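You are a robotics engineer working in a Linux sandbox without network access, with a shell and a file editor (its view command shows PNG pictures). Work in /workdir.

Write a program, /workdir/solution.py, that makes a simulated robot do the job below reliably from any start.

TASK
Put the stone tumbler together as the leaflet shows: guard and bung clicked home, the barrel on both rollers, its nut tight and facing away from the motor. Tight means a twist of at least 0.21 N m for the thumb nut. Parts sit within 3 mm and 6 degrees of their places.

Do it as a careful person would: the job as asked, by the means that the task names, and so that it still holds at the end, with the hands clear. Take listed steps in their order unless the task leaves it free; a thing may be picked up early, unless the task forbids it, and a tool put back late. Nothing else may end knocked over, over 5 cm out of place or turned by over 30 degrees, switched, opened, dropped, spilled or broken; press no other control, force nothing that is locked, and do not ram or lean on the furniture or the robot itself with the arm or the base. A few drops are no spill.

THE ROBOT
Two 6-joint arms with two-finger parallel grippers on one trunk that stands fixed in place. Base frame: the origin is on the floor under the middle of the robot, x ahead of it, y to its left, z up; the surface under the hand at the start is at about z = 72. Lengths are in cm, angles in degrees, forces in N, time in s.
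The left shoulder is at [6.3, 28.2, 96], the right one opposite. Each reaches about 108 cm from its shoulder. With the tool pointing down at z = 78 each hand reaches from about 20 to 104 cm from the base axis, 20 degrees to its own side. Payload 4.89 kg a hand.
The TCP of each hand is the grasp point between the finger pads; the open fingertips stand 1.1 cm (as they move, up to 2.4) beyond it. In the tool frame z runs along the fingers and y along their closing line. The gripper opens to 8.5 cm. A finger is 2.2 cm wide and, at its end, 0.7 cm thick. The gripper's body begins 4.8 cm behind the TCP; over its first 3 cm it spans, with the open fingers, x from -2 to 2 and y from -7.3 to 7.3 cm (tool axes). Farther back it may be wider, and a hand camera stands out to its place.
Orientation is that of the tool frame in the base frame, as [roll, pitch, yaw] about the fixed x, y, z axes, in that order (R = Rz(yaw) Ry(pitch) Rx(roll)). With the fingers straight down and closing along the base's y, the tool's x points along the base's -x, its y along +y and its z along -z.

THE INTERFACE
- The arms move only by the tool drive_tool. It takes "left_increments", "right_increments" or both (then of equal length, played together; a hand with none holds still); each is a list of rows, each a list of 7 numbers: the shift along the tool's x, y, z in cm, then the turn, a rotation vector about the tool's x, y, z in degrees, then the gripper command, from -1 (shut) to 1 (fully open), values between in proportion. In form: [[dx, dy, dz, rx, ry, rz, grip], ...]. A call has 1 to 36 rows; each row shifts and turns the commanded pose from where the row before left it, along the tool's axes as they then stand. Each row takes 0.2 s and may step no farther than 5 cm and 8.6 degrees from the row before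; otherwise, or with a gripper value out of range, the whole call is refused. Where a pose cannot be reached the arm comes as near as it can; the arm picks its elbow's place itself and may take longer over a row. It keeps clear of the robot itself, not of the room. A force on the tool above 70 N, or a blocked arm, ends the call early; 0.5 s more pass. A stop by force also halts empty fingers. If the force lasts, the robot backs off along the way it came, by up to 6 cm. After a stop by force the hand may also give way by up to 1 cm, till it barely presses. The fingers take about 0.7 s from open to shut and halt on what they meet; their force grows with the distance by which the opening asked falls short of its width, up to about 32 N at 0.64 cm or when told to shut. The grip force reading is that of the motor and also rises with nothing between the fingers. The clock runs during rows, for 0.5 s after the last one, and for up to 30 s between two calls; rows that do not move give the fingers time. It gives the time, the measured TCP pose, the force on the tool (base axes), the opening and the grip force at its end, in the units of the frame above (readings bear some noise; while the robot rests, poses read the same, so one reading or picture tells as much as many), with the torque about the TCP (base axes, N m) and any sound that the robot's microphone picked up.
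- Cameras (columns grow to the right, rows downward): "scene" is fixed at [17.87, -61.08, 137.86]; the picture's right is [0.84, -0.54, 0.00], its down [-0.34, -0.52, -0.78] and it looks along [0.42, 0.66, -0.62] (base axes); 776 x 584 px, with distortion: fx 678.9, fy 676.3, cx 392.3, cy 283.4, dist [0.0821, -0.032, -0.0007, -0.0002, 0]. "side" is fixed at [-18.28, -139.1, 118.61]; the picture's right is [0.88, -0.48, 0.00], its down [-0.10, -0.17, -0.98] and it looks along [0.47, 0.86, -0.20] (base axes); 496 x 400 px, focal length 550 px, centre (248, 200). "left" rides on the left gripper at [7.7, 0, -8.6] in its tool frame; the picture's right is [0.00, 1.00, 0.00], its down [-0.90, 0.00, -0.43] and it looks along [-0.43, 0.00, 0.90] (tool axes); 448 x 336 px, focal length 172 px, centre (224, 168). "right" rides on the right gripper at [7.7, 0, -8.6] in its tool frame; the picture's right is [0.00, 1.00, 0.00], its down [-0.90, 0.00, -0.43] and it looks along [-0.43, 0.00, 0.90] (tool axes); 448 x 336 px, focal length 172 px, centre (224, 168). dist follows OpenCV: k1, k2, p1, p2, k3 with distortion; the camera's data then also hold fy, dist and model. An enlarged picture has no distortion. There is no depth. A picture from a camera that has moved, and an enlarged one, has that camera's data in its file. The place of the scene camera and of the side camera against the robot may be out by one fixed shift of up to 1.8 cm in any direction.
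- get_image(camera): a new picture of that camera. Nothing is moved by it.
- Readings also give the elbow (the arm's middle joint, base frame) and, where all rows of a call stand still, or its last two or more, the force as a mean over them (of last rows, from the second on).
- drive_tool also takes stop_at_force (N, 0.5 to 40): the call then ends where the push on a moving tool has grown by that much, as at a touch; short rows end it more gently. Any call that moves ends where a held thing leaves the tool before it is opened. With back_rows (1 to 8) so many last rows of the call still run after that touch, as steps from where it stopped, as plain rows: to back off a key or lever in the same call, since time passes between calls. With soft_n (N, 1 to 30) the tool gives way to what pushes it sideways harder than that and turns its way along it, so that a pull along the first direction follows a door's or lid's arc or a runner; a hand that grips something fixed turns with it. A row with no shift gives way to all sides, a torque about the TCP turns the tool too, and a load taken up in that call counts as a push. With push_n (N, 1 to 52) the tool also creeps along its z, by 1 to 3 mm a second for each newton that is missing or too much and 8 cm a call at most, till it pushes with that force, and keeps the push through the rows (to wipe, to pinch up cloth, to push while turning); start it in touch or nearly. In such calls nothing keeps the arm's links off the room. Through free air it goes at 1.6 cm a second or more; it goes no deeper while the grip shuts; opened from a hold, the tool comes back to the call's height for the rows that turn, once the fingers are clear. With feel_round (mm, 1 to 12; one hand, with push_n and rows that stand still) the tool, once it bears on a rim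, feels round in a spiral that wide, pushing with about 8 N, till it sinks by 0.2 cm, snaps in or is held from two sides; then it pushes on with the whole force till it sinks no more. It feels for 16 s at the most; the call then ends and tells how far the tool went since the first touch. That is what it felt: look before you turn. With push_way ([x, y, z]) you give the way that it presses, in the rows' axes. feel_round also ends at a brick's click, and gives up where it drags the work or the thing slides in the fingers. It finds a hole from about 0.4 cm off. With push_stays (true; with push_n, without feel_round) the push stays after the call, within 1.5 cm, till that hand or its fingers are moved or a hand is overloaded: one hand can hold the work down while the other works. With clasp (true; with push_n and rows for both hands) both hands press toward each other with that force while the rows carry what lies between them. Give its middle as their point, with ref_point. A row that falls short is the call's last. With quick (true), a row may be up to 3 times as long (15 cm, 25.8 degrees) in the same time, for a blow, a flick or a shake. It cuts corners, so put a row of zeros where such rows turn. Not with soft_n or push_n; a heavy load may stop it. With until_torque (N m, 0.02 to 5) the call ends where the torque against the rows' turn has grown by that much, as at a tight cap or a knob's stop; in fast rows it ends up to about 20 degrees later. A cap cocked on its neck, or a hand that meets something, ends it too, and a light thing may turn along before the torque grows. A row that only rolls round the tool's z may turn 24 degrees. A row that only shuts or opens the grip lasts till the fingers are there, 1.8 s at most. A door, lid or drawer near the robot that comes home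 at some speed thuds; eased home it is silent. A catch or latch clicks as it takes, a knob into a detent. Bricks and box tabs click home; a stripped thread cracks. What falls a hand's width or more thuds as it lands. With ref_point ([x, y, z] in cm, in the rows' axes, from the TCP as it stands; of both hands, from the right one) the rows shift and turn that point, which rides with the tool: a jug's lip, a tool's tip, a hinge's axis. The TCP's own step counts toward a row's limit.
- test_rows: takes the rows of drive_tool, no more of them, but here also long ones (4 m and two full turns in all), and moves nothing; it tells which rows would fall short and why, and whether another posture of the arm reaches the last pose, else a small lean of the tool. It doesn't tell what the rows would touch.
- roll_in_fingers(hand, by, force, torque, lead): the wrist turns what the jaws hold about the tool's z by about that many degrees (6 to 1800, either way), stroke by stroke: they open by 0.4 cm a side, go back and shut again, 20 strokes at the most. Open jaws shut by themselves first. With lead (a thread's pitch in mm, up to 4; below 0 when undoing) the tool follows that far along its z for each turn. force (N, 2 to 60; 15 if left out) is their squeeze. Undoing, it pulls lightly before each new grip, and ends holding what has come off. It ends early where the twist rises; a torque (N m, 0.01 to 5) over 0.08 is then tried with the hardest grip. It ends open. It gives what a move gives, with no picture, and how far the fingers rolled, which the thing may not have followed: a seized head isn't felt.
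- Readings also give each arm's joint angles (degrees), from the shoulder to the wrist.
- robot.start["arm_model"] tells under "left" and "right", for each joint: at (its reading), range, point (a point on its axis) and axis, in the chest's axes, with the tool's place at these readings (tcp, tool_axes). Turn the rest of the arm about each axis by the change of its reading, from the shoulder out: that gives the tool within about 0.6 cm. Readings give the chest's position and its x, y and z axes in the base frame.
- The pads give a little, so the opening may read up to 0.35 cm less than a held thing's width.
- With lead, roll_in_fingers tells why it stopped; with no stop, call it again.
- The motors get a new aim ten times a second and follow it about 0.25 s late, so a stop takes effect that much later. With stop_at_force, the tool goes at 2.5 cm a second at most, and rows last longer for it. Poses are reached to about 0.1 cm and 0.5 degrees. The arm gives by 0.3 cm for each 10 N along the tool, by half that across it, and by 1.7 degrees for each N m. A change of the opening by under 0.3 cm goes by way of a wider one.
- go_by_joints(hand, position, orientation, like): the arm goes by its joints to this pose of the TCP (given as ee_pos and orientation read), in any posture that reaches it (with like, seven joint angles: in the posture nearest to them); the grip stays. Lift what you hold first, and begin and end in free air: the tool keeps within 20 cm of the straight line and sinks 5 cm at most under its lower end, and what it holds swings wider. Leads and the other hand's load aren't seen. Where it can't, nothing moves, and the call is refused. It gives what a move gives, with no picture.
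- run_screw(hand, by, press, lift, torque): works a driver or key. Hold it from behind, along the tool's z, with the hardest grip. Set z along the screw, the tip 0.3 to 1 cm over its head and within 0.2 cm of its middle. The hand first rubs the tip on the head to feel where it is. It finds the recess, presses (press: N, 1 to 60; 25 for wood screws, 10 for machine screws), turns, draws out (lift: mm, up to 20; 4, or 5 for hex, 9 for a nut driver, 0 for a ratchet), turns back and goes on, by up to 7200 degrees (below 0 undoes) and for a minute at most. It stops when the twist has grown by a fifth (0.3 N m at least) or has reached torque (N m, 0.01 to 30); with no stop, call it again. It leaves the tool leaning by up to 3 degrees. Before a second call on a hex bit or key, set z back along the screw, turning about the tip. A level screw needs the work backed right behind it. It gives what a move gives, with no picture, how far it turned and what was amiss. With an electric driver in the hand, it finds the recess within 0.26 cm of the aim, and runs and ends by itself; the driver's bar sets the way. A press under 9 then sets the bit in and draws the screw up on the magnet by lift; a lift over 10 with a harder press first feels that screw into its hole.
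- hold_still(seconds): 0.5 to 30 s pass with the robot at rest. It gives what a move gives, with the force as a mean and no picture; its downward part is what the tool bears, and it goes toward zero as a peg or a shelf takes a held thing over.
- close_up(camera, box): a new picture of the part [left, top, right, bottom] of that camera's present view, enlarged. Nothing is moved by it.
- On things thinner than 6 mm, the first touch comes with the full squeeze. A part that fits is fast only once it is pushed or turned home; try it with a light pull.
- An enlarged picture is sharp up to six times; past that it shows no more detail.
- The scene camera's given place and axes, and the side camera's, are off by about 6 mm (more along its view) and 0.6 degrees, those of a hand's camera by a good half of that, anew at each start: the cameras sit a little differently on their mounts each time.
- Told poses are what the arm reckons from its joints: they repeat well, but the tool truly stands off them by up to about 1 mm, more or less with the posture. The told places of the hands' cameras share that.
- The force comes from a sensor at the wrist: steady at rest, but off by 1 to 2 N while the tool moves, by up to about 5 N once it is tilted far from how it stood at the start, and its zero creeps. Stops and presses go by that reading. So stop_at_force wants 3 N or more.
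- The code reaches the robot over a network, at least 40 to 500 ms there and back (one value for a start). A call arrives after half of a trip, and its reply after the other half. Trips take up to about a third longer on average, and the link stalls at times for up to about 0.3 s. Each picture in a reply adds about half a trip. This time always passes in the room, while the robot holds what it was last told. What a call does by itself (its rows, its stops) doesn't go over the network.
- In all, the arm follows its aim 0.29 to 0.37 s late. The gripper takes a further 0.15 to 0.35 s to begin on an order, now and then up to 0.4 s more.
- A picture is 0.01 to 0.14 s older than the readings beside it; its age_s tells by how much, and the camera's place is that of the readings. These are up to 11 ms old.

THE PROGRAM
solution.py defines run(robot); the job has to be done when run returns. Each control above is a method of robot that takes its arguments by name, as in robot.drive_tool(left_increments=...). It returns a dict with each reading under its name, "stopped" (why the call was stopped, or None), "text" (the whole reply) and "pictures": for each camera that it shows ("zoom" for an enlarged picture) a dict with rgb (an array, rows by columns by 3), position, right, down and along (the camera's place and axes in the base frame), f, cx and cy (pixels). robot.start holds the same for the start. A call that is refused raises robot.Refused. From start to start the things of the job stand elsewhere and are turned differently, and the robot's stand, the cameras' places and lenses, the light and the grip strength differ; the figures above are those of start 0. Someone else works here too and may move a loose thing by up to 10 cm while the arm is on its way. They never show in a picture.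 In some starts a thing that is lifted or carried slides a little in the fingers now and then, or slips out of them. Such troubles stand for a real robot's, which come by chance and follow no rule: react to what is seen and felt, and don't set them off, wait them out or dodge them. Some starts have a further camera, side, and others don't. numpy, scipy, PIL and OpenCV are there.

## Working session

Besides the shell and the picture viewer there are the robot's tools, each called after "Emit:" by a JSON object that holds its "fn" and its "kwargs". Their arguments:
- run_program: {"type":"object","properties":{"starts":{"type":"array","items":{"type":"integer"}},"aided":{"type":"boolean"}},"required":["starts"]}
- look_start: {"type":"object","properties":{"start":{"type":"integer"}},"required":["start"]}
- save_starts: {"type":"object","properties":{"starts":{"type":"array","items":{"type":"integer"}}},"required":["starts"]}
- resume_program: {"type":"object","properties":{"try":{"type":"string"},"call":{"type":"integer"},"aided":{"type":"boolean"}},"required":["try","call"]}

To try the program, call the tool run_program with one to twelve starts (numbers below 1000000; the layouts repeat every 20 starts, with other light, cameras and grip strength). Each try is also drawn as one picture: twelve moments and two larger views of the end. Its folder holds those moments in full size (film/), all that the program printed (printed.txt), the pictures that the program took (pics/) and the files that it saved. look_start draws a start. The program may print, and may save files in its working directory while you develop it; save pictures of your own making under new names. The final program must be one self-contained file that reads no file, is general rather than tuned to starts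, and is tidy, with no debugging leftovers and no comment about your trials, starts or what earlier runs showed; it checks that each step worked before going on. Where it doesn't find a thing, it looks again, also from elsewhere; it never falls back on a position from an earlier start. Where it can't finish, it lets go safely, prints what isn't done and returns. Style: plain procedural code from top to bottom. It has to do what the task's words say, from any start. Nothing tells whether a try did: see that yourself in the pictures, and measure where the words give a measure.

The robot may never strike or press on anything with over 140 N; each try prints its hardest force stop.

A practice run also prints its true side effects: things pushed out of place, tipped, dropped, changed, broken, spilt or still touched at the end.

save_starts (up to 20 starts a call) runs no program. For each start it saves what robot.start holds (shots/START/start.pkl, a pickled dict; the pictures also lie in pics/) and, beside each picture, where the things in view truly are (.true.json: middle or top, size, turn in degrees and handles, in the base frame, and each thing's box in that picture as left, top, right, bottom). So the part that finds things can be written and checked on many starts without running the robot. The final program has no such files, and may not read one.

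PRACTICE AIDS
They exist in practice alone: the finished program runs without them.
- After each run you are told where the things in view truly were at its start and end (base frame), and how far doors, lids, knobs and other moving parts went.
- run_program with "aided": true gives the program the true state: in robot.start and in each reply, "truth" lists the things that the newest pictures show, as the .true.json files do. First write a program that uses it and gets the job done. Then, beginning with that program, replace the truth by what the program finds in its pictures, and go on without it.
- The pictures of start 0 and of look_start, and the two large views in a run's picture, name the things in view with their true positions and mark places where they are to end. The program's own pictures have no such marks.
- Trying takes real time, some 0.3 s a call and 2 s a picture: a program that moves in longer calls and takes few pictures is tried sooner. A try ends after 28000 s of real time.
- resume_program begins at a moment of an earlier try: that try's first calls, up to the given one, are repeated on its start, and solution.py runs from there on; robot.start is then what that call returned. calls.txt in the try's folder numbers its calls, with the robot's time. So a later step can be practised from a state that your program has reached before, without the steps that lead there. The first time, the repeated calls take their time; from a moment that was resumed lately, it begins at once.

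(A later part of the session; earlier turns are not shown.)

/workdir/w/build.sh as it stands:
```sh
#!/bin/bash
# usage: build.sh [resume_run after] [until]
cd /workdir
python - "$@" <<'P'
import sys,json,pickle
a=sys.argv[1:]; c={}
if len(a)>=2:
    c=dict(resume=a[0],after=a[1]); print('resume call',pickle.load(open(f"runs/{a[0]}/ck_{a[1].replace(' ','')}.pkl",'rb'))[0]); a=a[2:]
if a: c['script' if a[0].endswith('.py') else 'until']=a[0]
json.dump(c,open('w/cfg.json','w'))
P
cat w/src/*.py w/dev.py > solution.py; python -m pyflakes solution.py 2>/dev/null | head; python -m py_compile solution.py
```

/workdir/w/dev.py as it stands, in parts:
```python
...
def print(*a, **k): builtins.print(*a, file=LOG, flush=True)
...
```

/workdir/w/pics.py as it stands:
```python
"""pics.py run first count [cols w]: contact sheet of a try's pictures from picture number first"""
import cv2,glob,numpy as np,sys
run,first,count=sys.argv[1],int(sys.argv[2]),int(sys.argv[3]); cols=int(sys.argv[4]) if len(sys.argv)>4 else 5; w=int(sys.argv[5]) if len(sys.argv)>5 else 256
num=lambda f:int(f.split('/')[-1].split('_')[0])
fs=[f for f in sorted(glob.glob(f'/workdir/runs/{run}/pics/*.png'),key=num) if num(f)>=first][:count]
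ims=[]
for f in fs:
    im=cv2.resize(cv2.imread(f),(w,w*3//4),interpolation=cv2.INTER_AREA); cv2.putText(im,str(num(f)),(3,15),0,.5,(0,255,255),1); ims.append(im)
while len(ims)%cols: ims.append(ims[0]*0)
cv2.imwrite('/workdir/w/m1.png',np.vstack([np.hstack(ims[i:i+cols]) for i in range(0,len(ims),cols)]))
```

Emit:
{"fn": "run_program", "kwargs": {"starts": [98,99,100,101,102,103,104,105,106,107,108,109]}}

```text
start 98: the program ran to its end; ended at 1500 s after 700 calls; force stops 0; side effects: none; picture: runs/045_start98/film.png
truly, at the start (base frame, cm): bearing block middle [48.5, 30.3, 73.4], turned 67.0 degrees; bearing block middle [57.6, -8.6, 73.4], turned 134.0 degrees; bearing block middle [47.7, 5.6, 73.4], turned 103.0 degrees; bearing block middle [53.2, 26.2, 73.4], turned -51.0 degrees; geared roller middle [66.8, 41.1, 74.5], turned -92.0 degrees; plain roller middle [67.7, 34.7, 74.5], turned -92.0 degrees; tumbler barrel middle [87.4, -24.8, 77.0], turned -135.0 degrees; barrel lid middle [68.2, -31.3, 73.2], turned -16.0 degrees; gear guard middle [67.8, 48.9, 75.3], turned 54.0 degrees; rubber bung middle [48.3, 13.3, 73.7], turned -105.0 degrees; thumb nut middle [40.7, 4.6, 72.8], turned 39.0 degrees; tumbler frame middle [66.5, 11.3, 76.7], turned -90.0 degrees; leaflet middle [92.4, 5.0, 85.3], turned -89.0 degrees; roller cradle middle [67.8, 38.0, 73.2], turned -92.0 degrees
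truly, at the end (base frame, cm): bearing block middle [63.4, -1.2, 76.9], turned -76.0 degrees; bearing block middle [69.7, 0.4, 76.9], turned 104.0 degrees; bearing block middle [59.9, 13.4, 76.9], turned 104.0 degrees; bearing block middle [66.2, 14.9, 76.9], turned -76.0 degrees; geared roller middle [61.3, 7.1, 77.6], turned -166.0 degrees; plain roller middle [68.0, 7.7, 77.6], turned -166.0 degrees; tumbler barrel middle [64.8, 7.0, 82.0], turned -166.0 degrees; barrel lid middle [66.1, 1.5, 82.0], turned -167.0 degrees; gear guard middle [60.0, 16.7, 78.3], turned -77.0 degrees; rubber bung middle [66.2, 1.2, 82.0], turned -166.0 degrees; thumb nut middle [66.6, -0.5, 82.0], turned 14.0 degrees; marble sample middle [49.0, -55.0, 72.8], turned -86.0 degrees; sample mailer left inner wall middle [39.5, -63.3, 72.1], turned to 0.0 degrees (shut 90.0, open 0.0); sample mailer left wall top middle [39.5, -66.5, 72.1], turned to 0.0 degrees (shut 90.0, open 0.0); sample mailer left outer wall middle [39.5, -69.7, 72.1], turned to -0.0 degrees (shut 90.0, open 0.0); sample mailer left front ear middle [31.1, -70.5, 72.1], turned to -0.0 degrees (shut 90.0, open 0.0)
truly, parts that move: sample mailer left inner wall turns from 90 (shut) to 0 (open) degrees: 0 at the start, 0 to 0 on the way, 0 at the end; sample mailer left wall top turns from 90 (shut) to 0 (open) degrees: 0 at the start, 0 to 0 on the way, 0 at the end; sample mailer left outer wall turns from 90 (shut) to 0 (open) degrees: -0 at the start, -0 to -0 on the way, -0 at the end; sample mailer left front ear turns from 90 (shut) to 0 (open) degrees: -0 at the start, -0 to -0 on the way, -0 at the end
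The nut is tightened to 0.38 N m.
The tumbler is put together.

start 99: the program ran to its end; ended at 1552 s after 802 calls; force stops 0; side effects: none; picture: runs/045_start99/film.png
truly, at the start (base frame, cm): bearing block middle [45.9, 23.4, 73.4], turned -13.0 degrees; bearing block middle [53.1, -15.6, 73.4], turned -172.0 degrees; bearing block middle [57.8, -12.7, 73.4], turned 75.0 degrees; bearing block middle [68.7, 9.3, 73.4], turned 158.0 degrees; geared roller middle [54.9, 36.2, 74.5], turned -69.0 degrees; plain roller middle [58.2, 30.6, 74.5], turned -69.0 degrees; tumbler barrel middle [62.7, -25.4, 77.0], turned -165.0 degrees; barrel lid middle [41.2, -36.8, 73.2], turned 113.0 degrees; gear guard middle [43.0, 12.0, 75.3], turned 49.0 degrees; rubber bung middle [31.9, -22.4, 73.7], turned 80.0 degrees; thumb nut middle [75.9, -36.3, 72.8], turned -119.0 degrees; roller cradle middle [57.0, 33.7, 73.2], turned -69.0 degrees; tumbler frame middle [56.5, 6.3, 76.7], turned -90.0 degrees; leaflet middle [82.1, 1.8, 85.3], turned -87.0 degrees; marble sample middle [54.0, -60.0, 72.8], turned -87.0 degrees; marble sample middle [46.5, -60.0, 72.8], turned -95.0 degrees
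truly, at the end (base frame, cm): bearing block middle [53.4, -6.1, 76.9], turned -80.0 degrees; bearing block middle [57.1, 9.8, 76.9], turned 100.0 degrees; bearing block middle [50.7, 8.7, 76.9], turned -80.0 degrees; bearing block middle [59.8, -4.9, 76.9], turned 100.0 degrees; geared roller middle [51.8, 2.4, 77.6], turned -170.0 degrees; plain roller middle [58.5, 2.6, 77.6], turned 10.0 degrees; tumbler barrel middle [55.2, 2.0, 82.1], turned -170.0 degrees; barrel lid middle [56.3, -3.6, 82.0], turned 10.0 degrees; gear guard middle [51.0, 11.9, 78.3], turned -80.0 degrees; rubber bung middle [56.3, -3.9, 82.0], turned 10.0 degrees; thumb nut middle [56.6, -5.6, 82.0], turned -170.0 degrees; marble sample middle [39.0, -60.0, 72.8], turned -86.0 degrees; marble sample middle [46.5, -60.0, 72.8], turned -95.0 degrees; sample mailer left inner wall middle [29.5, -68.3, 72.1], turned to 0.0 degrees (shut 90.0, open 0.0); marble sample middle [54.0, -60.0, 72.8], turned -87.0 degrees; sample mailer left wall top middle [29.5, -71.5, 72.1], turned to 0.0 degrees (shut 90.0, open 0.0)
truly, parts that move: sample mailer left inner wall turns from 90 (shut) to 0 (open) degrees: 0 at the start, 0 to 0 on the way, 0 at the end; sample mailer left wall top turns from 90 (shut) to 0 (open) degrees: 0 at the start, 0 to 0 on the way, 0 at the end
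While fitting the barrel: the barrel slipped out of the fingers.
The nut is tightened to 0.33 N m.
The tumbler is put together.

start 100: the program ran to its end; ended at 6145 s after 2885 calls; force stops 0; side effects: none; picture: runs/045_start100/film.png
truly, at the start (base frame, cm): bearing block middle [51.6, 6.8, 73.4], turned -29.0 degrees; bearing block middle [83.1, 5.1, 73.4], turned -167.0 degrees; bearing block middle [55.6, 26.2, 73.4], turned -95.0 degrees; bearing block middle [60.8, -1.8, 73.4], turned 141.0 degrees; geared roller middle [77.1, 41.1, 74.5], turned -108.0 degrees; plain roller middle [76.2, 34.7, 74.5], turned -108.0 degrees; tumbler barrel middle [79.0, -17.7, 77.0], turned -21.0 degrees; barrel lid middle [59.5, -23.5, 73.2], turned -67.0 degrees; gear guard middle [59.8, 33.3, 75.3], turned -47.0 degrees; rubber bung middle [61.1, -9.3, 73.7], turned 4.0 degrees; thumb nut middle [58.1, -36.3, 72.8], turned -14.0 degrees; roller cradle middle [77.2, 37.8, 73.2], turned -108.0 degrees; tumbler frame middle [71.5, 11.3, 76.7], turned -90.0 degrees
truly, at the end (base frame, cm): bearing block middle [62.1, 5.7, 73.2], turned -159.0 degrees; bearing block middle [74.7, 14.5, 77.0], turned 91.0 degrees; bearing block middle [55.6, 26.2, 73.4], turned -95.0 degrees; bearing block middle [68.3, 14.5, 77.0], turned 90.0 degrees; geared roller middle [77.1, 41.1, 74.5], turned -108.0 degrees; plain roller middle [76.2, 34.7, 74.5], turned -108.0 degrees; tumbler barrel middle [79.0, -17.7, 77.0], turned -21.0 degrees; barrel lid middle [59.5, -23.5, 73.2], turned -67.0 degrees; gear guard middle [59.8, 33.3, 75.3], turned -47.0 degrees; rubber bung middle [61.1, -9.3, 73.7], turned 4.0 degrees; thumb nut middle [58.1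, -36.3, 72.8], turned -14.0 degrees; sample mailer left inner wall middle [44.5, -63.3, 72.1], turned to 0.0 degrees (shut 90.0, open 0.0); sample mailer left wall top middle [44.5, -66.5, 72.1], turned to 0.0 degrees (shut 90.0, open 0.0); marble sample middle [54.0, -55.0, 72.8], turned -86.0 degrees; sample mailer left front ear middle [36.1, -70.5, 72.1], turned to -0.0 degrees (shut 90.0, open 0.0); sample mailer left outer wall middle [44.5, -69.7, 72.1], turned to -0.0 degrees (shut 90.0, open 0.0)
truly, parts that move: sample mailer left inner wall turns from 90 (shut) to 0 (open) degrees: 0 at the start, 0 to 0 on the way, 0 at the end; sample mailer left lid wing turns from 90 (shut) to 0 (open) degrees: 0 at the start, 0 to 0 on the way, 0 at the end; sample mailer left back ear turns from 90 (shut) to 0 (open) degrees: 0 at the start, 0 to 0 on the way, 0 at the end; sample mailer tuck flap turns from 90 (shut) to 0 (open) degrees: -0 at the start, -0 to -0 on the way, -0 at the end; sample mailer left wall top turns from 90 (shut) to 0 (open) degrees: 0 at the start, 0 to 0 on the way, 0 at the end; sample mailer left front ear turns from 90 (shut) to 0 (open) degrees: -0 at the start, -0 to -0 on the way, -0 at the end; sample mailer left outer wall turns from 90 (shut) to 0 (open) degrees: -0 at the start, -0 to -0 on the way, -0 at the end
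While fitting the block 3: the block 3 slipped out of the fingers.
While fitting the block 3: the block 3 could not be picked up.
While fitting the block 3: the block 3 could not be picked up.
While fitting the block 3: the block 3 could not be picked up.
While fitting the block 3: the block 3 could not be picked up.
While fitting the block 3: the block 3 could not be picked up.
While fitting the block 3: the block 3 could not be picked up.
While fitting the block 3: the block 3 could not be picked up.
Stopped: the block 3 could not be fitted. Not fitted: block 3, block 4, geared roller, plain roller, guard, barrel, bung, lid, nut.

start 101: the program ran to its end; ended at 1538 s after 759 calls; force stops 0; side effects: none; picture: runs/045_start101/film.png
truly, at the start (base frame, cm): bearing block middle [37.6, 13.7, 73.4], turned 71.0 degrees; bearing block middle [60.5, -17.8, 73.4], turned 135.0 degrees; bearing block middle [31.1, 15.7, 73.4], turned -168.0 degrees; bearing block middle [28.0, -2.0, 73.4], turned -109.0 degrees; geared roller middle [59.3, 40.4, 74.5], turned -111.0 degrees; plain roller middle [58.1, 34.0, 74.5], turned -111.0 degrees; tumbler barrel middle [29.3, -21.6, 77.0], turned -172.0 degrees; barrel lid middle [53.4, -32.0, 73.2], turned -114.0 degrees; gear guard middle [69.4, 13.4, 75.3], turned -179.0 degrees; rubber bung middle [41.3, -22.8, 73.7], turned 87.0 degrees; thumb nut middle [57.1, -12.8, 72.8], turned 143.0 degrees; leaflet middle [82.9, 4.0, 85.3], turned -90.0 degrees; roller cradle middle [59.3, 37.1, 73.2], turned -111.0 degrees; tumbler frame middle [56.5, 6.3, 76.7], turned -90.0 degrees
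truly, at the end (base frame, cm): bearing block middle [50.7, 8.8, 76.9], turned -80.0 degrees; bearing block middle [57.1, 9.9, 76.9], turned 100.0 degrees; bearing block middle [53.3, -6.0, 76.9], turned 100.0 degrees; bearing block middle [59.7, -4.9, 76.9], turned 100.0 degrees; geared roller middle [51.8, 2.4, 77.6], turned -170.0 degrees; plain roller middle [58.5, 2.5, 77.6], turned -170.0 degrees; tumbler barrel middle [55.2, 2.1, 82.1], turned -169.0 degrees; barrel lid middle [56.2, -3.5, 82.0], turned -170.0 degrees; gear guard middle [51.0, 12.0, 78.3], turned -80.0 degrees; rubber bung middle [56.2, -3.8, 82.1], turned 10.0 degrees; thumb nut middle [56.5, -5.5, 82.1], turned 10.0 degrees; marble sample middle [39.0, -60.0, 72.8], turned -86.0 degrees; marble sample middle [46.5, -60.0, 72.8], turned -95.0 degrees; sample mailer left inner wall middle [29.5, -68.3, 72.1], turned to 0.0 degrees (shut 90.0, open 0.0); marble sample middle [54.0, -60.0, 72.8], turned -87.0 degrees; sample mailer left wall top middle [29.5, -71.5, 72.1], turned to 0.0 degrees (shut 90.0, open 0.0)
truly, parts that move: sample mailer left inner wall turns from 90 (shut) to 0 (open) degrees: 0 at the start, 0 to 0 on the way, 0 at the end; sample mailer left wall top turns from 90 (shut) to 0 (open) degrees: 0 at the start, 0 to 0 on the way, 0 at the end
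While fitting the barrel: the barrel slipped out of the fingers.
While fitting the barrel: the barrel slipped out of the fingers.
The nut is tightened to 0.36 N m.
The tumbler is put together.

start 102: the program ran to its end; ended at 1485 s after 776 calls; force stops 0; side effects: none; picture: runs/045_start102/film.png
truly, at the start (base frame, cm): bearing block middle [78.7, 23.4, 73.4], turned 95.0 degrees; bearing block middle [44.8, 13.6, 73.4], turned -73.0 degrees; bearing block middle [58.3, -10.9, 73.4], turned -24.0 degrees; bearing block middle [55.2, -0.9, 73.4], turned -62.0 degrees; geared roller middle [61.4, 39.4, 74.5], turned -104.0 degrees; plain roller middle [60.9, 33.0, 74.5], turned -104.0 degrees; tumbler barrel middle [85.5, -26.8, 77.0], turned 172.0 degrees; barrel lid middle [70.0, -19.3, 73.2], turned -114.0 degrees; gear guard middle [48.0, -0.7, 75.3], turned -166.0 degrees; rubber bung middle [51.6, -30.1, 73.7], turned -114.0 degrees; thumb nut middle [68.3, -38.2, 72.8], turned 87.0 degrees; tumbler frame middle [66.5, 6.3, 76.7], turned -90.0 degrees; roller cradle middle [61.7, 36.1, 73.2], turned -104.0 degrees; marble sample middle [64.0, -60.0, 72.8], turned -87.0 degrees; leaflet middle [92.2, 2.6, 85.3], turned -89.0 degrees; marble sample middle [56.5, -60.0, 72.8], turned -95.0 degrees
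truly, at the end (base frame, cm): bearing block middle [67.1, 9.7, 76.9], turned 100.0 degrees; bearing block middle [69.8, -5.1, 76.9], turned -80.0 degrees; bearing block middle [60.7, 8.5, 76.9], turned -80.0 degrees; bearing block middle [63.4, -6.2, 76.9], turned -80.0 degrees; geared roller middle [61.8, 2.2, 77.6], turned -170.0 degrees; plain roller middle [68.5, 2.4, 77.6], turned -170.0 degrees; tumbler barrel middle [65.2, 1.8, 82.1], turned 7.0 degrees; barrel lid middle [66.3, -3.8, 82.0], turned -169.0 degrees; gear guard middle [61.0, 11.8, 78.3], turned -79.0 degrees; rubber bung middle [66.4, -4.1, 82.0], turned -169.0 degrees; thumb nut middle [66.7, -5.8, 82.0], turned -164.0 degrees; marble sample middle [49.0, -60.0, 72.8], turned -86.0 degrees; sample mailer left inner wall middle [39.5, -68.3, 72.1], turned to 0.0 degrees (shut 90.0, open 0.0); sample mailer left wall top middle [39.5, -71.5, 72.1], turned to 0.0 degrees (shut 90.0, open 0.0); marble sample middle [56.5, -60.0, 72.8], turned -95.0 degrees; sample mailer left outer wall middle [39.5, -74.7, 72.1], turned to -0.0 degrees (shut 90.0, open 0.0)
truly, parts that move: sample mailer left lid wing turns from 90 (shut) to 0 (open) degrees: 0 at the start, 0 to 0 on the way, 0 at the end; sample mailer tuck flap turns from 90 (shut) to 0 (open) degrees: -0 at the start, -0 to -0 on the way, -0 at the end; sample mailer left inner wall turns from 90 (shut) to 0 (open) degrees: 0 at the start, 0 to 0 on the way, 0 at the end; sample mailer left wall top turns from 90 (shut) to 0 (open) degrees: 0 at the start, 0 to 0 on the way, 0 at the end; sample mailer left outer wall turns from 90 (shut) to 0 (open) degrees: -0 at the start, -0 to -0 on the way, -0 at the end
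While fitting the lid: the lid slipped out of the fingers.
The nut is tightened to 0.42 N m.
The tumbler is put together.

start 103: the program ran to its end; ended at 1876 s after 818 calls; force stops 0; side effects: none; picture: runs/045_start103/film.png
truly, at the start (base frame, cm): bearing block middle [38.6, -2.2, 73.4], turned -71.0 degrees; bearing block middle [44.5, -14.8, 73.4], turned -105.0 degrees; bearing block middle [44.9, -1.2, 73.4], turned -153.0 degrees; bearing block middle [50.3, 10.4, 73.4], turned -83.0 degrees; geared roller middle [65.4, 27.3, 74.5], turned -101.0 degrees; plain roller middle [65.3, 20.8, 74.5], turned -101.0 degrees; tumbler barrel middle [67.5, -21.2, 77.0], turned 78.0 degrees; barrel lid middle [53.0, -41.1, 73.2], turned 37.0 degrees; gear guard middle [66.1, 36.6, 75.3], turned 153.0 degrees; rubber bung middle [55.2, -20.1, 73.7], turned -146.0 degrees; thumb nut middle [50.0, -10.4, 72.8], turned 129.0 degrees; roller cradle middle [65.9, 24.0, 73.2], turned -101.0 degrees; tumbler frame middle [61.5, 1.3, 76.7], turned -90.0 degrees; leaflet middle [84.2, -9.3, 85.3], turned -91.0 degrees
truly, at the end (base frame, cm): bearing block middle [58.2, -10.8, 76.9], turned -85.0 degrees; bearing block middle [64.7, -10.2, 76.9], turned 95.0 degrees; bearing block middle [56.9, 4.1, 76.9], turned 95.0 degrees; bearing block middle [63.3, 4.7, 76.9], turned -85.0 degrees; geared roller middle [57.4, -2.2, 77.6], turned -175.0 degrees; plain roller middle [64.1, -2.7, 77.6], turned -175.0 degrees; tumbler barrel middle [60.8, -2.9, 82.0], turned 5.0 degrees; barrel lid middle [61.3, -8.5, 82.0], turned 5.0 degrees; gear guard middle [57.4, 7.4, 78.3], turned -85.0 degrees; rubber bung middle [61.3, -8.8, 82.0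], turned -174.0 degrees; thumb nut middle [61.5, -10.6, 82.0], turned -173.0 degrees; marble sample middle [44.0, -65.0, 72.8], turned -86.0 degrees; marble sample middle [51.5, -65.0, 72.8], turned -95.0 degrees; sample mailer left inner wall middle [34.5, -73.3, 72.1], turned to 0.0 degrees (shut 90.0, open 0.0); sample mailer left wall top middle [34.5, -76.5, 72.1], turned to 0.0 degrees (shut 90.0, open 0.0); marble sample middle [59.0, -65.0, 72.8], turned -87.0 degrees
truly, parts that move: sample mailer left inner wall turns from 90 (shut) to 0 (open) degrees: 0 at the start, 0 to 0 on the way, 0 at the end; sample mailer left wall top turns from 90 (shut) to 0 (open) degrees: 0 at the start, 0 to 0 on the way, 0 at the end
The nut is tightened to 0.30 N m.
The tumbler is put together.

start 104: the program ran to its end; ended at 1946 s after 961 calls; force stops 0; side effects: none; picture: runs/045_start104/film.png
truly, at the start (base frame, cm): bearing block middle [48.3, -6.6, 73.4], turned -166.0 degrees; bearing block middle [38.1, 16.1, 73.4], turned -61.0 degrees; bearing block middle [33.2, 30.5, 73.4], turned 163.0 degrees; bearing block middle [26.9, -16.5, 73.4], turned -79.0 degrees; geared roller middle [42.9, 42.5, 74.5], turned -65.0 degrees; plain roller middle [46.5, 37.1, 74.5], turned -65.0 degrees; tumbler barrel middle [58.4, -14.0, 77.0], turned -100.0 degrees; barrel lid middle [49.8, -27.7, 73.2], turned 147.0 degrees; gear guard middle [32.3, 20.5, 75.3], turned 4.0 degrees; rubber bung middle [40.4, -12.2, 73.7], turned -178.0 degrees; thumb nut middle [73.9, -23.6, 72.8], turned 31.0 degrees; leaflet middle [82.7, 2.6, 85.3], turned -89.0 degrees; tumbler frame middle [56.5, 11.3, 76.7], turned -90.0 degrees; roller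 cradle middle [45.2, 40.1, 73.2], turned -65.0 degrees
truly, at the end (base frame, cm): bearing block middle [56.0, 14.9, 76.9], turned 104.0 degrees; bearing block middle [59.7, 0.4, 76.9], turned 104.0 degrees; bearing block middle [53.4, -1.2, 76.9], turned 104.0 degrees; bearing block middle [49.7, 13.4, 76.9], turned -76.0 degrees; geared roller middle [51.2, 7.2, 77.6], turned -166.0 degrees; plain roller middle [57.9, 7.8, 77.6], turned 14.0 degrees; tumbler barrel middle [54.7, 6.9, 82.0], turned -166.0 degrees; barrel lid middle [56.1, 1.5, 81.9], turned 16.0 degrees; gear guard middle [49.8, 16.7, 78.3], turned -75.0 degrees; rubber bung middle [56.2, 1.2, 82.0], turned 14.0 degrees; thumb nut middle [56.6, -0.5, 82.0], turned 14.0 degrees; marble sample middle [39.0, -55.0, 72.8], turned -86.0 degrees; roller cradle middle [45.2, 40.1, 73.2], turned -65.0 degrees; marble sample middle [46.5, -55.0, 72.8], turned -95.0 degrees; sample mailer left inner wall middle [29.5, -63.3, 72.1], turned to 0.0 degrees (shut 90.0, open 0.0); sample mailer left wall top middle [29.5, -66.5, 72.1], turned to 0.0 degrees (shut 90.0, open 0.0)
truly, parts that move: sample mailer left inner wall turns from 90 (shut) to 0 (open) degrees: 0 at the start, 0 to 0 on the way, 0 at the end; sample mailer left wall top turns from 90 (shut) to 0 (open) degrees: 0 at the start, 0 to 0 on the way, 0 at the end
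While fitting the block 3: the block 3 slipped out of the fingers.
While fitting the lid: the lid slipped out of the fingers.
While fitting the lid: the lid slipped out of the fingers.
While fitting the nut: the nut slipped out of the fingers.
The nut is tightened to 0.29 N m.
The tumbler is put together.

start 105: the program ran to its end; ended at 1294 s after 703 calls; force stops 0; side effects: none; picture: runs/045_start105/film.png
truly, at the start (base frame, cm): bearing block middle [40.6, 19.2, 73.4], turned 40.0 degrees; bearing block middle [37.3, 15.1, 73.4], turned -89.0 degrees; bearing block middle [71.1, 18.0, 73.4], turned -4.0 degrees; bearing block middle [48.1, -13.7, 73.4], turned -159.0 degrees; geared roller middle [61.0, 33.5, 74.5], turned -117.0 degrees; plain roller middle [59.0, 27.3, 74.5], turned -117.0 degrees; tumbler barrel middle [86.8, -29.7, 77.0], turned -21.0 degrees; barrel lid middle [49.8, -44.9, 73.2], turned 83.0 degrees; gear guard middle [47.9, 16.7, 75.3], turned -175.0 degrees; rubber bung middle [41.8, 2.6, 73.7], turned 126.0 degrees; thumb nut middle [62.1, -20.8, 72.8], turned 10.0 degrees; roller cradle middle [60.5, 30.2, 73.2], turned -117.0 degrees; tumbler frame middle [61.5, 1.3, 76.7], turned -90.0 degrees
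truly, at the end (base frame, cm): bearing block middle [56.8, 4.2, 76.9], turned -85.0 degrees; bearing block middle [63.3, 4.8, 76.9], turned -85.0 degrees; bearing block middle [58.2, -10.7, 76.9], turned -85.0 degrees; bearing block middle [64.7, -10.1, 76.9], turned 95.0 degrees; geared roller middle [57.4, -2.2, 77.6], turned -175.0 degrees; plain roller middle [64.1, -2.6, 77.6], turned 5.0 degrees; tumbler barrel middle [60.8, -2.9, 82.1], turned -175.0 degrees; barrel lid middle [61.3, -8.5, 82.0], turned 5.0 degrees; gear guard middle [57.4, 7.4, 78.3], turned -85.0 degrees; rubber bung middle [61.3, -8.8, 82.0], turned 5.0 degrees; thumb nut middle [61.5, -10.5, 82.0], turned 5.0 degrees; marble sample middle [44.0, -65.0, 72.8], turned -86.0 degrees; marble sample middle [51.5, -65.0, 72.8], turned -95.0 degrees; sample mailer left inner wall middle [34.5, -73.3, 72.1], turned to 0.0 degrees (shut 90.0, open 0.0); sample mailer left wall top middle [34.5, -76.5, 72.1], turned to 0.0 degrees (shut 90.0, open 0.0); roller cradle middle [60.5, 30.2, 73.2], turned -117.0 degrees
truly, parts that move: sample mailer left inner wall turns from 90 (shut) to 0 (open) degrees: 0 at the start, 0 to 0 on the way, 0 at the end; sample mailer left wall top turns from 90 (shut) to 0 (open) degrees: 0 at the start, 0 to 0 on the way, 0 at the end
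The nut is tightened to 0.32 N m.
The tumbler is put together.

start 106: the program ran to its end; ended at 1407 s after 730 calls; force stops 0; side effects: none; picture: runs/045_start106/film.png
truly, at the start (base frame, cm): bearing block middle [41.9, -1.0, 73.4], turned -80.0 degrees; bearing block middle [43.8, -7.9, 73.4], turned 145.0 degrees; bearing block middle [66.5, 3.3, 73.4], turned 114.0 degrees; bearing block middle [35.8, 6.3, 73.4], turned -18.0 degrees; geared roller middle [57.4, 42.8, 74.5], turned -92.0 degrees; plain roller middle [58.3, 36.3, 74.5], turned -92.0 degrees; tumbler barrel middle [54.6, -11.0, 77.0], turned 153.0 degrees; barrel lid middle [48.7, -25.5, 73.2], turned -143.0 degrees; gear guard middle [43.7, 24.8, 75.3], turned -48.0 degrees; rubber bung middle [30.5, -6.5, 73.7], turned 169.0 degrees; thumb nut middle [65.1, -13.5, 72.8], turned -61.0 degrees; roller cradle middle [58.4, 39.6, 73.2], turned -92.0 degrees; tumbler frame middle [56.5, 11.3, 76.7], turned -90.0 degrees; leaflet middle [79.6, 10.3, 85.3], turned -91.0 degrees
truly, at the end (base frame, cm): bearing block middle [55.9, 14.7, 76.9], turned -75.0 degrees; bearing block middle [59.8, 0.3, 76.9], turned 105.0 degrees; bearing block middle [49.6, 13.0, 76.9], turned 105.0 degrees; bearing block middle [53.6, -1.5, 76.9], turned -75.0 degrees; geared roller middle [51.2, 6.8, 77.6], turned -165.0 degrees; plain roller middle [57.9, 7.5, 77.6], turned -165.0 degrees; tumbler barrel middle [54.7, 6.7, 82.0], turned 15.0 degrees; barrel lid middle [56.2, 1.3, 82.0], turned -165.0 degrees; gear guard middle [49.6, 16.3, 78.3], turned -75.0 degrees; rubber bung middle [56.3, 1.0, 82.0], turned 15.0 degrees; thumb nut middle [56.7, -0.7, 82.0], turned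 -165.0 degrees; marble sample middle [39.0, -55.0, 72.8], turned -86.0 degrees; marble sample middle [46.5, -55.0, 72.8], turned -95.0 degrees; sample mailer left inner wall middle [29.5, -63.3, 72.1], turned to 0.0 degrees (shut 90.0, open 0.0); sample mailer left wall top middle [29.5, -66.5, 72.1], turned to 0.0 degrees (shut 90.0, open 0.0); marble sample middle [54.0, -55.0, 72.8], turned -87.0 degrees
truly, parts that move: sample mailer left inner wall turns from 90 (shut) to 0 (open) degrees: 0 at the start, 0 to 0 on the way, 0 at the end; sample mailer left lid wing turns from 90 (shut) to 0 (open) degrees: 0 at the start, 0 to 0 on the way, 0 at the end; sample mailer left wall top turns from 90 (shut) to 0 (open) degrees: 0 at the start, 0 to 0 on the way, 0 at the end
The nut is tightened to 0.30 N m.
The tumbler is put together.

start 107: the program ran to its end; ended at 1277 s after 709 calls; force stops 0; side effects: none; picture: runs/045_start107/film.png
truly, at the start (base frame, cm): bearing block middle [66.7, -17.5, 73.4], turned -174.0 degrees; bearing block middle [39.9, 16.8, 73.4], turned -8.0 degrees; bearing block middle [58.4, -19.9, 73.4], turned 148.0 degrees; bearing block middle [35.5, 11.1, 73.4], turned -172.0 degrees; geared roller middle [55.3, 29.9, 74.5], turned -72.0 degrees; plain roller middle [58.3, 24.2, 74.5], turned -72.0 degrees; tumbler barrel middle [73.6, -31.3, 77.0], turned 75.0 degrees; barrel lid middle [49.6, -37.4, 73.2], turned 23.0 degrees; gear guard middle [46.7, -0.3, 75.3], turned 118.0 degrees; rubber bung middle [44.9, -11.4, 73.7], turned 126.0 degrees; thumb nut middle [56.7, -28.0, 72.8], turned -65.0 degrees; tumbler frame middle [61.5, 1.3, 76.7], turned -90.0 degrees; roller cradle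 middle [57.3, 27.3, 73.2], turned -72.0 degrees; leaflet middle [81.5, -0.1, 85.3], turned -89.0 degrees; marble sample middle [59.0, -65.0, 72.8], turned -87.0 degrees; marble sample middle [51.5, -65.0, 72.8], turned -95.0 degrees
truly, at the end (base frame, cm): bearing block middle [63.3, 4.8, 76.9], turned 96.0 degrees; bearing block middle [64.7, -10.1, 76.9], turned -84.0 degrees; bearing block middle [56.8, 4.2, 76.9], turned 96.0 degrees; bearing block middle [58.3, -10.8, 76.9], turned 96.0 degrees; geared roller middle [57.3, -2.2, 77.6], turned -174.0 degrees; plain roller middle [64.1, -2.6, 77.6], turned 6.0 degrees; tumbler barrel middle [60.8, -2.9, 82.0], turned 6.0 degrees; barrel lid middle [61.3, -8.5, 82.0], turned 6.0 degrees; gear guard middle [57.3, 7.3, 78.3], turned -85.0 degrees; rubber bung middle [61.3, -8.8, 82.0], turned 6.0 degrees; thumb nut middle [61.5, -10.6, 82.0], turned 7.0 degrees; marble sample middle [44.0, -65.0, 72.8], turned -86.0 degrees; marble sample middle [51.5, -65.0, 72.8], turned -95.0 degrees; sample mailer left inner wall middle [34.5, -73.3, 72.1], turned to 0.0 degrees (shut 90.0, open 0.0); roller cradle middle [57.4, 27.0, 73.2], turned -72.0 degrees; sample mailer left wall top middle [34.5, -76.5, 72.1], turned to 0.0 degrees (shut 90.0, open 0.0)
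truly, parts that move: sample mailer left inner wall turns from 90 (shut) to 0 (open) degrees: 0 at the start, 0 to 0 on the way, 0 at the end; sample mailer left wall top turns from 90 (shut) to 0 (open) degrees: 0 at the start, 0 to 0 on the way, 0 at the end
The nut is tightened to 0.36 N m.
The tumbler is put together.

start 108: the program ran to its end; ended at 1324 s after 722 calls; force stops 0; side effects: none; picture: runs/045_start108/film.png
truly, at the start (base frame, cm): bearing block middle [60.0, -9.2, 73.4], turned -50.0 degrees; bearing block middle [67.6, 20.6, 73.4], turned 132.0 degrees; bearing block middle [83.2, 2.4, 73.4], turned 93.0 degrees; bearing block middle [58.1, 6.1, 73.4], turned -141.0 degrees; geared roller middle [66.5, 34.2, 74.5], turned -100.0 degrees; plain roller middle [66.5, 27.7, 74.5], turned -100.0 degrees; tumbler barrel middle [76.3, -23.1, 77.0], turned 110.0 degrees; barrel lid middle [68.2, -38.3, 73.2], turned -142.0 degrees; gear guard middle [56.5, 0.7, 75.3], turned -88.0 degrees; rubber bung middle [53.2, -21.0, 73.7], turned -81.0 degrees; thumb nut middle [85.0, -13.6, 72.8], turned 79.0 degrees; roller cradle middle [67.0, 31.0, 73.2], turned -100.0 degrees; tumbler frame middle [71.5, 1.3, 76.7], turned -90.0 degrees
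truly, at the end (base frame, cm): bearing block middle [66.8, 4.1, 76.9], turned -85.0 degrees; bearing block middle [68.2, -10.8, 76.9], turned 95.0 degrees; bearing block middle [73.3, 4.8, 76.9], turned 95.0 degrees; bearing block middle [74.7, -10.2, 76.9], turned 95.0 degrees; geared roller middle [67.4, -2.2, 77.6], turned -175.0 degrees; plain roller middle [74.1, -2.7, 77.6], turned -175.0 degrees; tumbler barrel middle [70.7, -2.9, 82.1], turned 5.0 degrees; barrel lid middle [71.3, -8.6, 82.0], turned -175.0 degrees; gear guard middle [67.4, 7.4, 78.3], turned -84.0 degrees; rubber bung middle [71.3, -8.9, 82.1], turned -175.0 degrees; thumb nut middle [71.5, -10.6, 82.1], turned 5.0 degrees; marble sample middle [54.0, -65.0, 72.8], turned -86.0 degrees; sample mailer left inner wall middle [44.5, -73.3, 72.1], turned to 0.0 degrees (shut 90.0, open 0.0); sample mailer left wall top middle [44.5, -76.5, 72.1], turned to 0.0 degrees (shut 90.0, open 0.0)
truly, parts that move: sample mailer left inner wall turns from 90 (shut) to 0 (open) degrees: 0 at the start, 0 to 0 on the way, 0 at the end; sample mailer left wall top turns from 90 (shut) to 0 (open) degrees: 0 at the start, 0 to 0 on the way, 0 at the end
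The nut is tightened to 0.35 N m.
The tumbler is put together.

start 109: the program ran to its end; ended at 1270 s after 724 calls; force stops 0; side effects: none; picture: runs/045_start109/film.png
truly, at the start (base frame, cm): bearing block middle [64.8, 44.5, 73.4], turned 126.0 degrees; bearing block middle [45.0, 12.0, 73.4], turned 38.0 degrees; bearing block middle [46.6, 28.3, 73.4], turned -138.0 degrees; bearing block middle [29.1, -1.5, 73.4], turned -118.0 degrees; geared roller middle [67.1, 37.9, 74.5], turned -98.0 degrees; plain roller middle [67.3, 31.4, 74.5], turned -98.0 degrees; tumbler barrel middle [78.4, -28.9, 77.0], turned -173.0 degrees; barrel lid middle [47.0, -23.4, 73.2], turned 166.0 degrees; gear guard middle [44.7, 23.1, 75.3], turned -77.0 degrees; rubber bung middle [52.8, -10.7, 73.7], turned -29.0 degrees; thumb nut middle [67.3, -9.3, 72.8], turned 85.0 degrees; roller cradle middle [67.7, 34.6, 73.2], turned -98.0 degrees; tumbler frame middle [61.5, 11.3, 76.7], turned -90.0 degrees; leaflet middle [85.6, 3.0, 85.3], turned -89.0 degrees
truly, at the end (base frame, cm): bearing block middle [60.9, 14.8, 76.9], turned 105.0 degrees; bearing block middle [64.7, 0.3, 76.9], turned -75.0 degrees; bearing block middle [58.4, -1.3, 76.9], turned 105.0 degrees; bearing block middle [54.6, 13.2, 76.9], turned 105.0 degrees; geared roller middle [56.2, 7.0, 77.6], turned -165.0 degrees; plain roller middle [62.9, 7.6, 77.6], turned -165.0 degrees; tumbler barrel middle [59.6, 6.9, 82.0], turned -164.0 degrees; barrel lid middle [61.1, 1.4, 82.0], turned 14.0 degrees; gear guard middle [54.7, 16.5, 78.3], turned -75.0 degrees; rubber bung middle [61.2, 1.1, 82.0], turned -165.0 degrees; thumb nut middle [61.6, -0.6, 82.0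], turned 15.0 degrees; marble sample middle [44.0, -55.0, 72.8], turned -86.0 degrees; sample mailer left inner wall middle [34.5, -63.3, 72.1], turned to 0.0 degrees (shut 90.0, open 0.0); sample mailer left wall top middle [34.5, -66.5, 72.1], turned to 0.0 degrees (shut 90.0, open 0.0); marble sample middle [51.5, -55.0, 72.8], turned -95.0 degrees; sample mailer left outer wall middle [34.5, -69.7, 72.1], turned to -0.0 degrees (shut 90.0, open 0.0)
truly, parts that move: sample mailer left back ear turns from 90 (shut) to 0 (open) degrees: 0 at the start, 0 to 0 on the way, 0 at the end; sample mailer left lid wing turns from 90 (shut) to 0 (open) degrees: 0 at the start, 0 to 0 on the way, 0 at the end; sample mailer left inner wall turns from 90 (shut) to 0 (open) degrees: 0 at the start, 0 to 0 on the way, 0 at the end; sample mailer left wall top turns from 90 (shut) to 0 (open) degrees: 0 at the start, 0 to 0 on the way, 0 at the end; sample mailer left outer wall turns from 90 (shut) to 0 (open) degrees: -0 at the start, -0 to -0 on the way, -0 at the end
The nut is tightened to 0.30 N m.
The tumbler is put together.
```

```bash
cd /workdir/w; python - <<'E'
L=[l.split() for l in open('/workdir/runs/045_start100/calls.txt') if l[0].isdigit()]
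t=0
for l in L:
    n=int(l[0])
    if 185<=n<=290: print(n,f'{float(l[1])-t:.1f}',l[3][:2],end=' | ')
    t=float(l[1])
E
python pics.py 045_start100 205 30 6 250
```

```text
185 0.2 cl | 186 0.4 te | 187 2.0 dr | 188 1.2 dr | 189 3.6 dr | 190 0.2 cl | 191 2.1 dr | 192 0.2 cl | 193 1.6 dr | 194 1.2 dr | 195 1.4 dr | 196 3.5 dr | 197 1.4 dr | 198 1.4 dr | 199 1.4 dr | 200 1.4 dr | 201 1.6 dr | 202 1.2 dr | 203 2.2 dr | 204 3.5 dr | 205 1.4 dr | 206 1.2 dr | 207 2.8 dr | 208 4.9 dr | 209 0.2 te | 210 4.6 dr | 211 0.2 cl | 212 0.5 te | 213 2.4 dr | 214 0.2 cl | 215 0.3 te | 216 2.6 dr | 217 0.2 cl | 218 0.3 cl | 219 0.3 te | 220 4.0 dr | 221 0.2 cl | 222 11.1 te | 223 4.0 dr | 224 0.2 cl | 225 0.3 cl | 226 0.3 te | 227 4.0 dr | 228 0.2 cl | 229 11.1 te | 230 4.0 dr | 231 0.2 cl | 232 0.3 cl | 233 0.3 te | 234 4.0 dr | 235 0.2 cl | 236 11.7 te | 237 4.0 dr | 238 0.2 cl | 239 0.3 cl | 240 0.3 te | 241 4.0 dr | 242 0.2 cl | 243 17.7 dr | 244 3.1 dr | 245 0.2 cl | 246 3.1 dr | 247 0.2 cl | 248 2.9 dr | 249 0.2 cl | 250 4.1 dr | 251 4.0 dr | 252 0.2 cl | 253 3.1 dr | 254 0.2 cl | 255 2.9 dr | 256 0.2 cl | 257 3.9 dr | 258 0.2 cl | 259 2.9 dr | 260 0.2 cl | 261 3.1 dr | 262 0.2 cl | 263 0.7 te | 264 4.0 dr | 265 0.2 cl | 266 0.3 cl | 267 0.3 te | 268 4.0 dr | 269 0.1 cl | 270 15.7 dr | 271 0.2 te | 272 3.4 dr | 273 0.2 cl | 274 0.3 cl | 275 0.3 te | 276 4.0 dr | 277 0.2 cl | 278 5.7 te | 279 4.0 dr | 280 0.2 cl | 281 0.3 cl | 282 0.3 te | 283 4.0 dr | 284 0.2 cl | 285 5.4 te | 286 4.0 dr | 287 0.2 cl | 288 0.3 cl | 289 0.3 te | 290 4.0 dr | 
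```

View /workdir/w/m1.png

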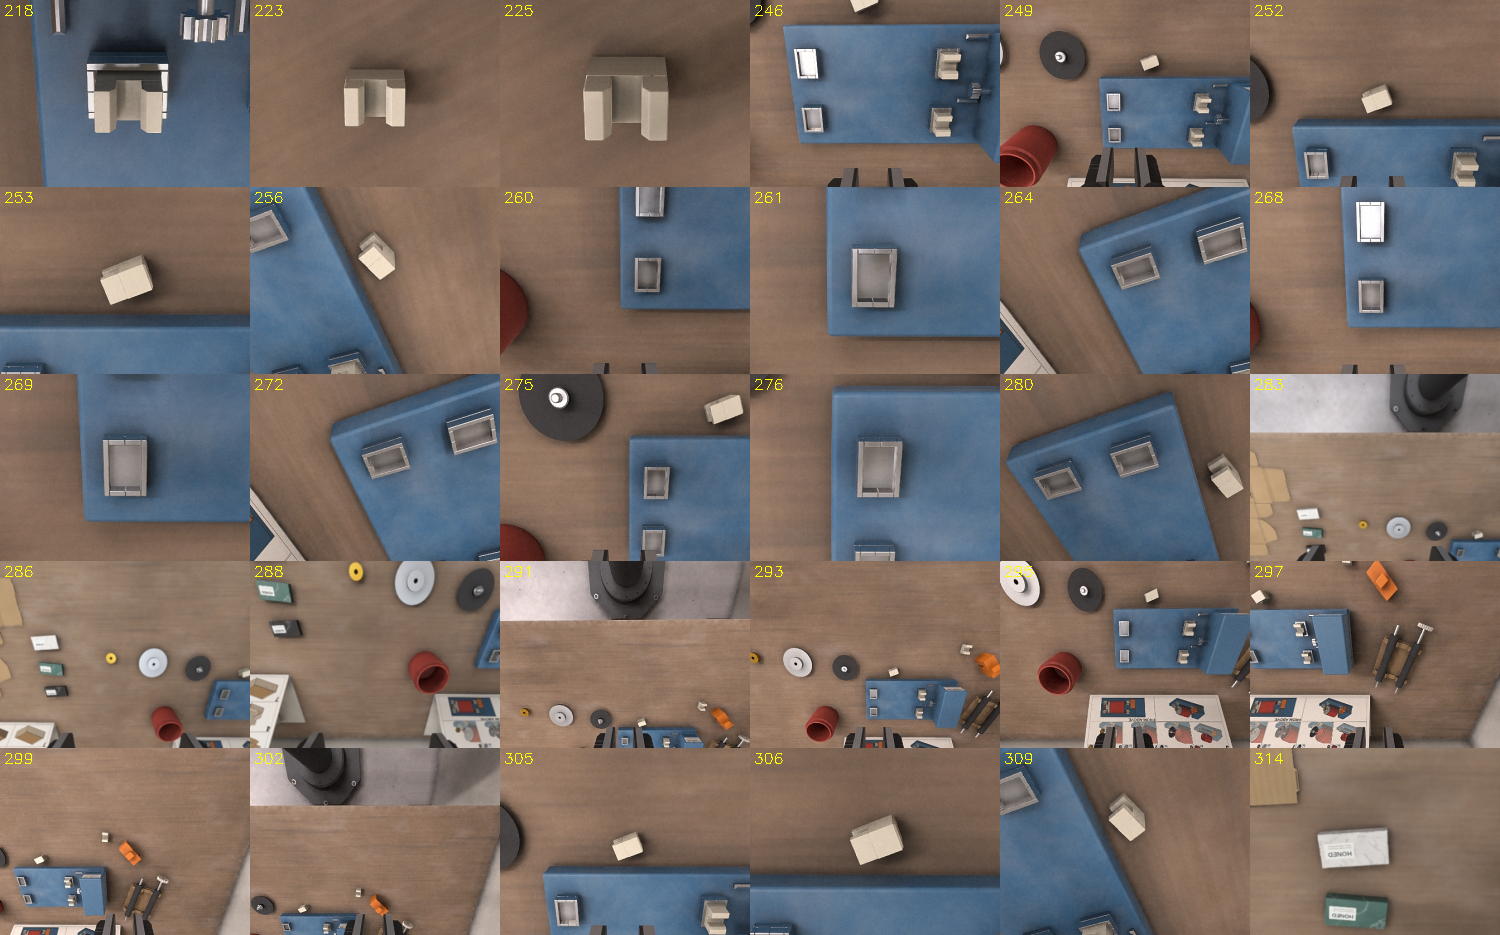

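```bash
cd /workdir/w; echo "pass" > nop.py; ./build.sh /workdir/w/nop.py; python pics.py 045_start100 345 24 6 250
```

```text
(no output)
```

Emit:
{"fn": "run_program", "kwargs": {"starts": [100], "aided": true}}

```text
start 100: the program ran to its end; ended at 208 s after 107 calls; force stops 0; side effects: none; picture: runs/046_start100/film.png
truly, at the start (base frame, cm): bearing block middle [51.6, 6.8, 73.4], turned -29.0 degrees; bearing block middle [83.1, 5.1, 73.4], turned -167.0 degrees; bearing block middle [55.6, 26.2, 73.4], turned -95.0 degrees; bearing block middle [60.8, -1.8, 73.4], turned 141.0 degrees; geared roller middle [77.1, 41.1, 74.5], turned -108.0 degrees; plain roller middle [76.2, 34.7, 74.5], turned -108.0 degrees; tumbler barrel middle [79.0, -17.7, 77.0], turned -21.0 degrees; barrel lid middle [59.5, -23.5, 73.2], turned -67.0 degrees; gear guard middle [59.8, 33.3, 75.3], turned -47.0 degrees; rubber bung middle [61.1, -9.3, 73.7], turned 4.0 degrees; thumb nut middle [58.1, -36.3, 72.8], turned -14.0 degrees; roller cradle middle [77.2, 37.8, 73.2], turned -108.0 degrees; tumbler frame middle [71.5, 11.3, 76.7], turned -90.0 degrees
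truly, at the end (base frame, cm): bearing block middle [51.6, 6.8, 73.4], turned -29.0 degrees; bearing block middle [83.1, 5.1, 73.4], turned -167.0 degrees; bearing block middle [55.6, 26.2, 73.4], turned -95.0 degrees; bearing block middle [60.8, -1.8, 73.4], turned 141.0 degrees; geared roller middle [77.1, 41.1, 74.5], turned -108.0 degrees; plain roller middle [76.2, 34.7, 74.5], turned -108.0 degrees; tumbler barrel middle [79.0, -17.7, 77.0], turned -21.0 degrees; barrel lid middle [59.5, -23.5, 73.2], turned -67.0 degrees; gear guard middle [59.8, 33.3, 75.3], turned -47.0 degrees; rubber bung middle [61.1, -9.3, 73.7], turned 4.0 degrees; thumb nut middle [58.1, -36.3, 72.8], turned -14.0 degrees; tumbler frame middle [71.5, 11.3, 76.7], turned -90.0 degrees; roller cradle middle [77.2, 37.8, 73.2], turned -108.0 degrees; sample mailer left inner wall middle [44.5, -63.3, 72.1], turned to 0.0 degrees (shut 90.0, open 0.0); marble sample middle [54.0, -55.0, 72.8], turned -86.0 degrees; sample mailer left wall top middle [44.5, -66.5, 72.1], turned to 0.0 degrees (shut 90.0, open 0.0)
truly, parts that move: sample mailer left inner wall turns from 90 (shut) to 0 (open) degrees: 0 at the start, 0 to 0 on the way, 0 at the end; sample mailer left lid wing turns from 90 (shut) to 0 (open) degrees: 0 at the start, 0 to 0 on the way, 0 at the end; sample mailer left wall top turns from 90 (shut) to 0 (open) degrees: 0 at the start, 0 to 0 on the way, 0 at the end
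NOT DONE 107 calls 159 s
```

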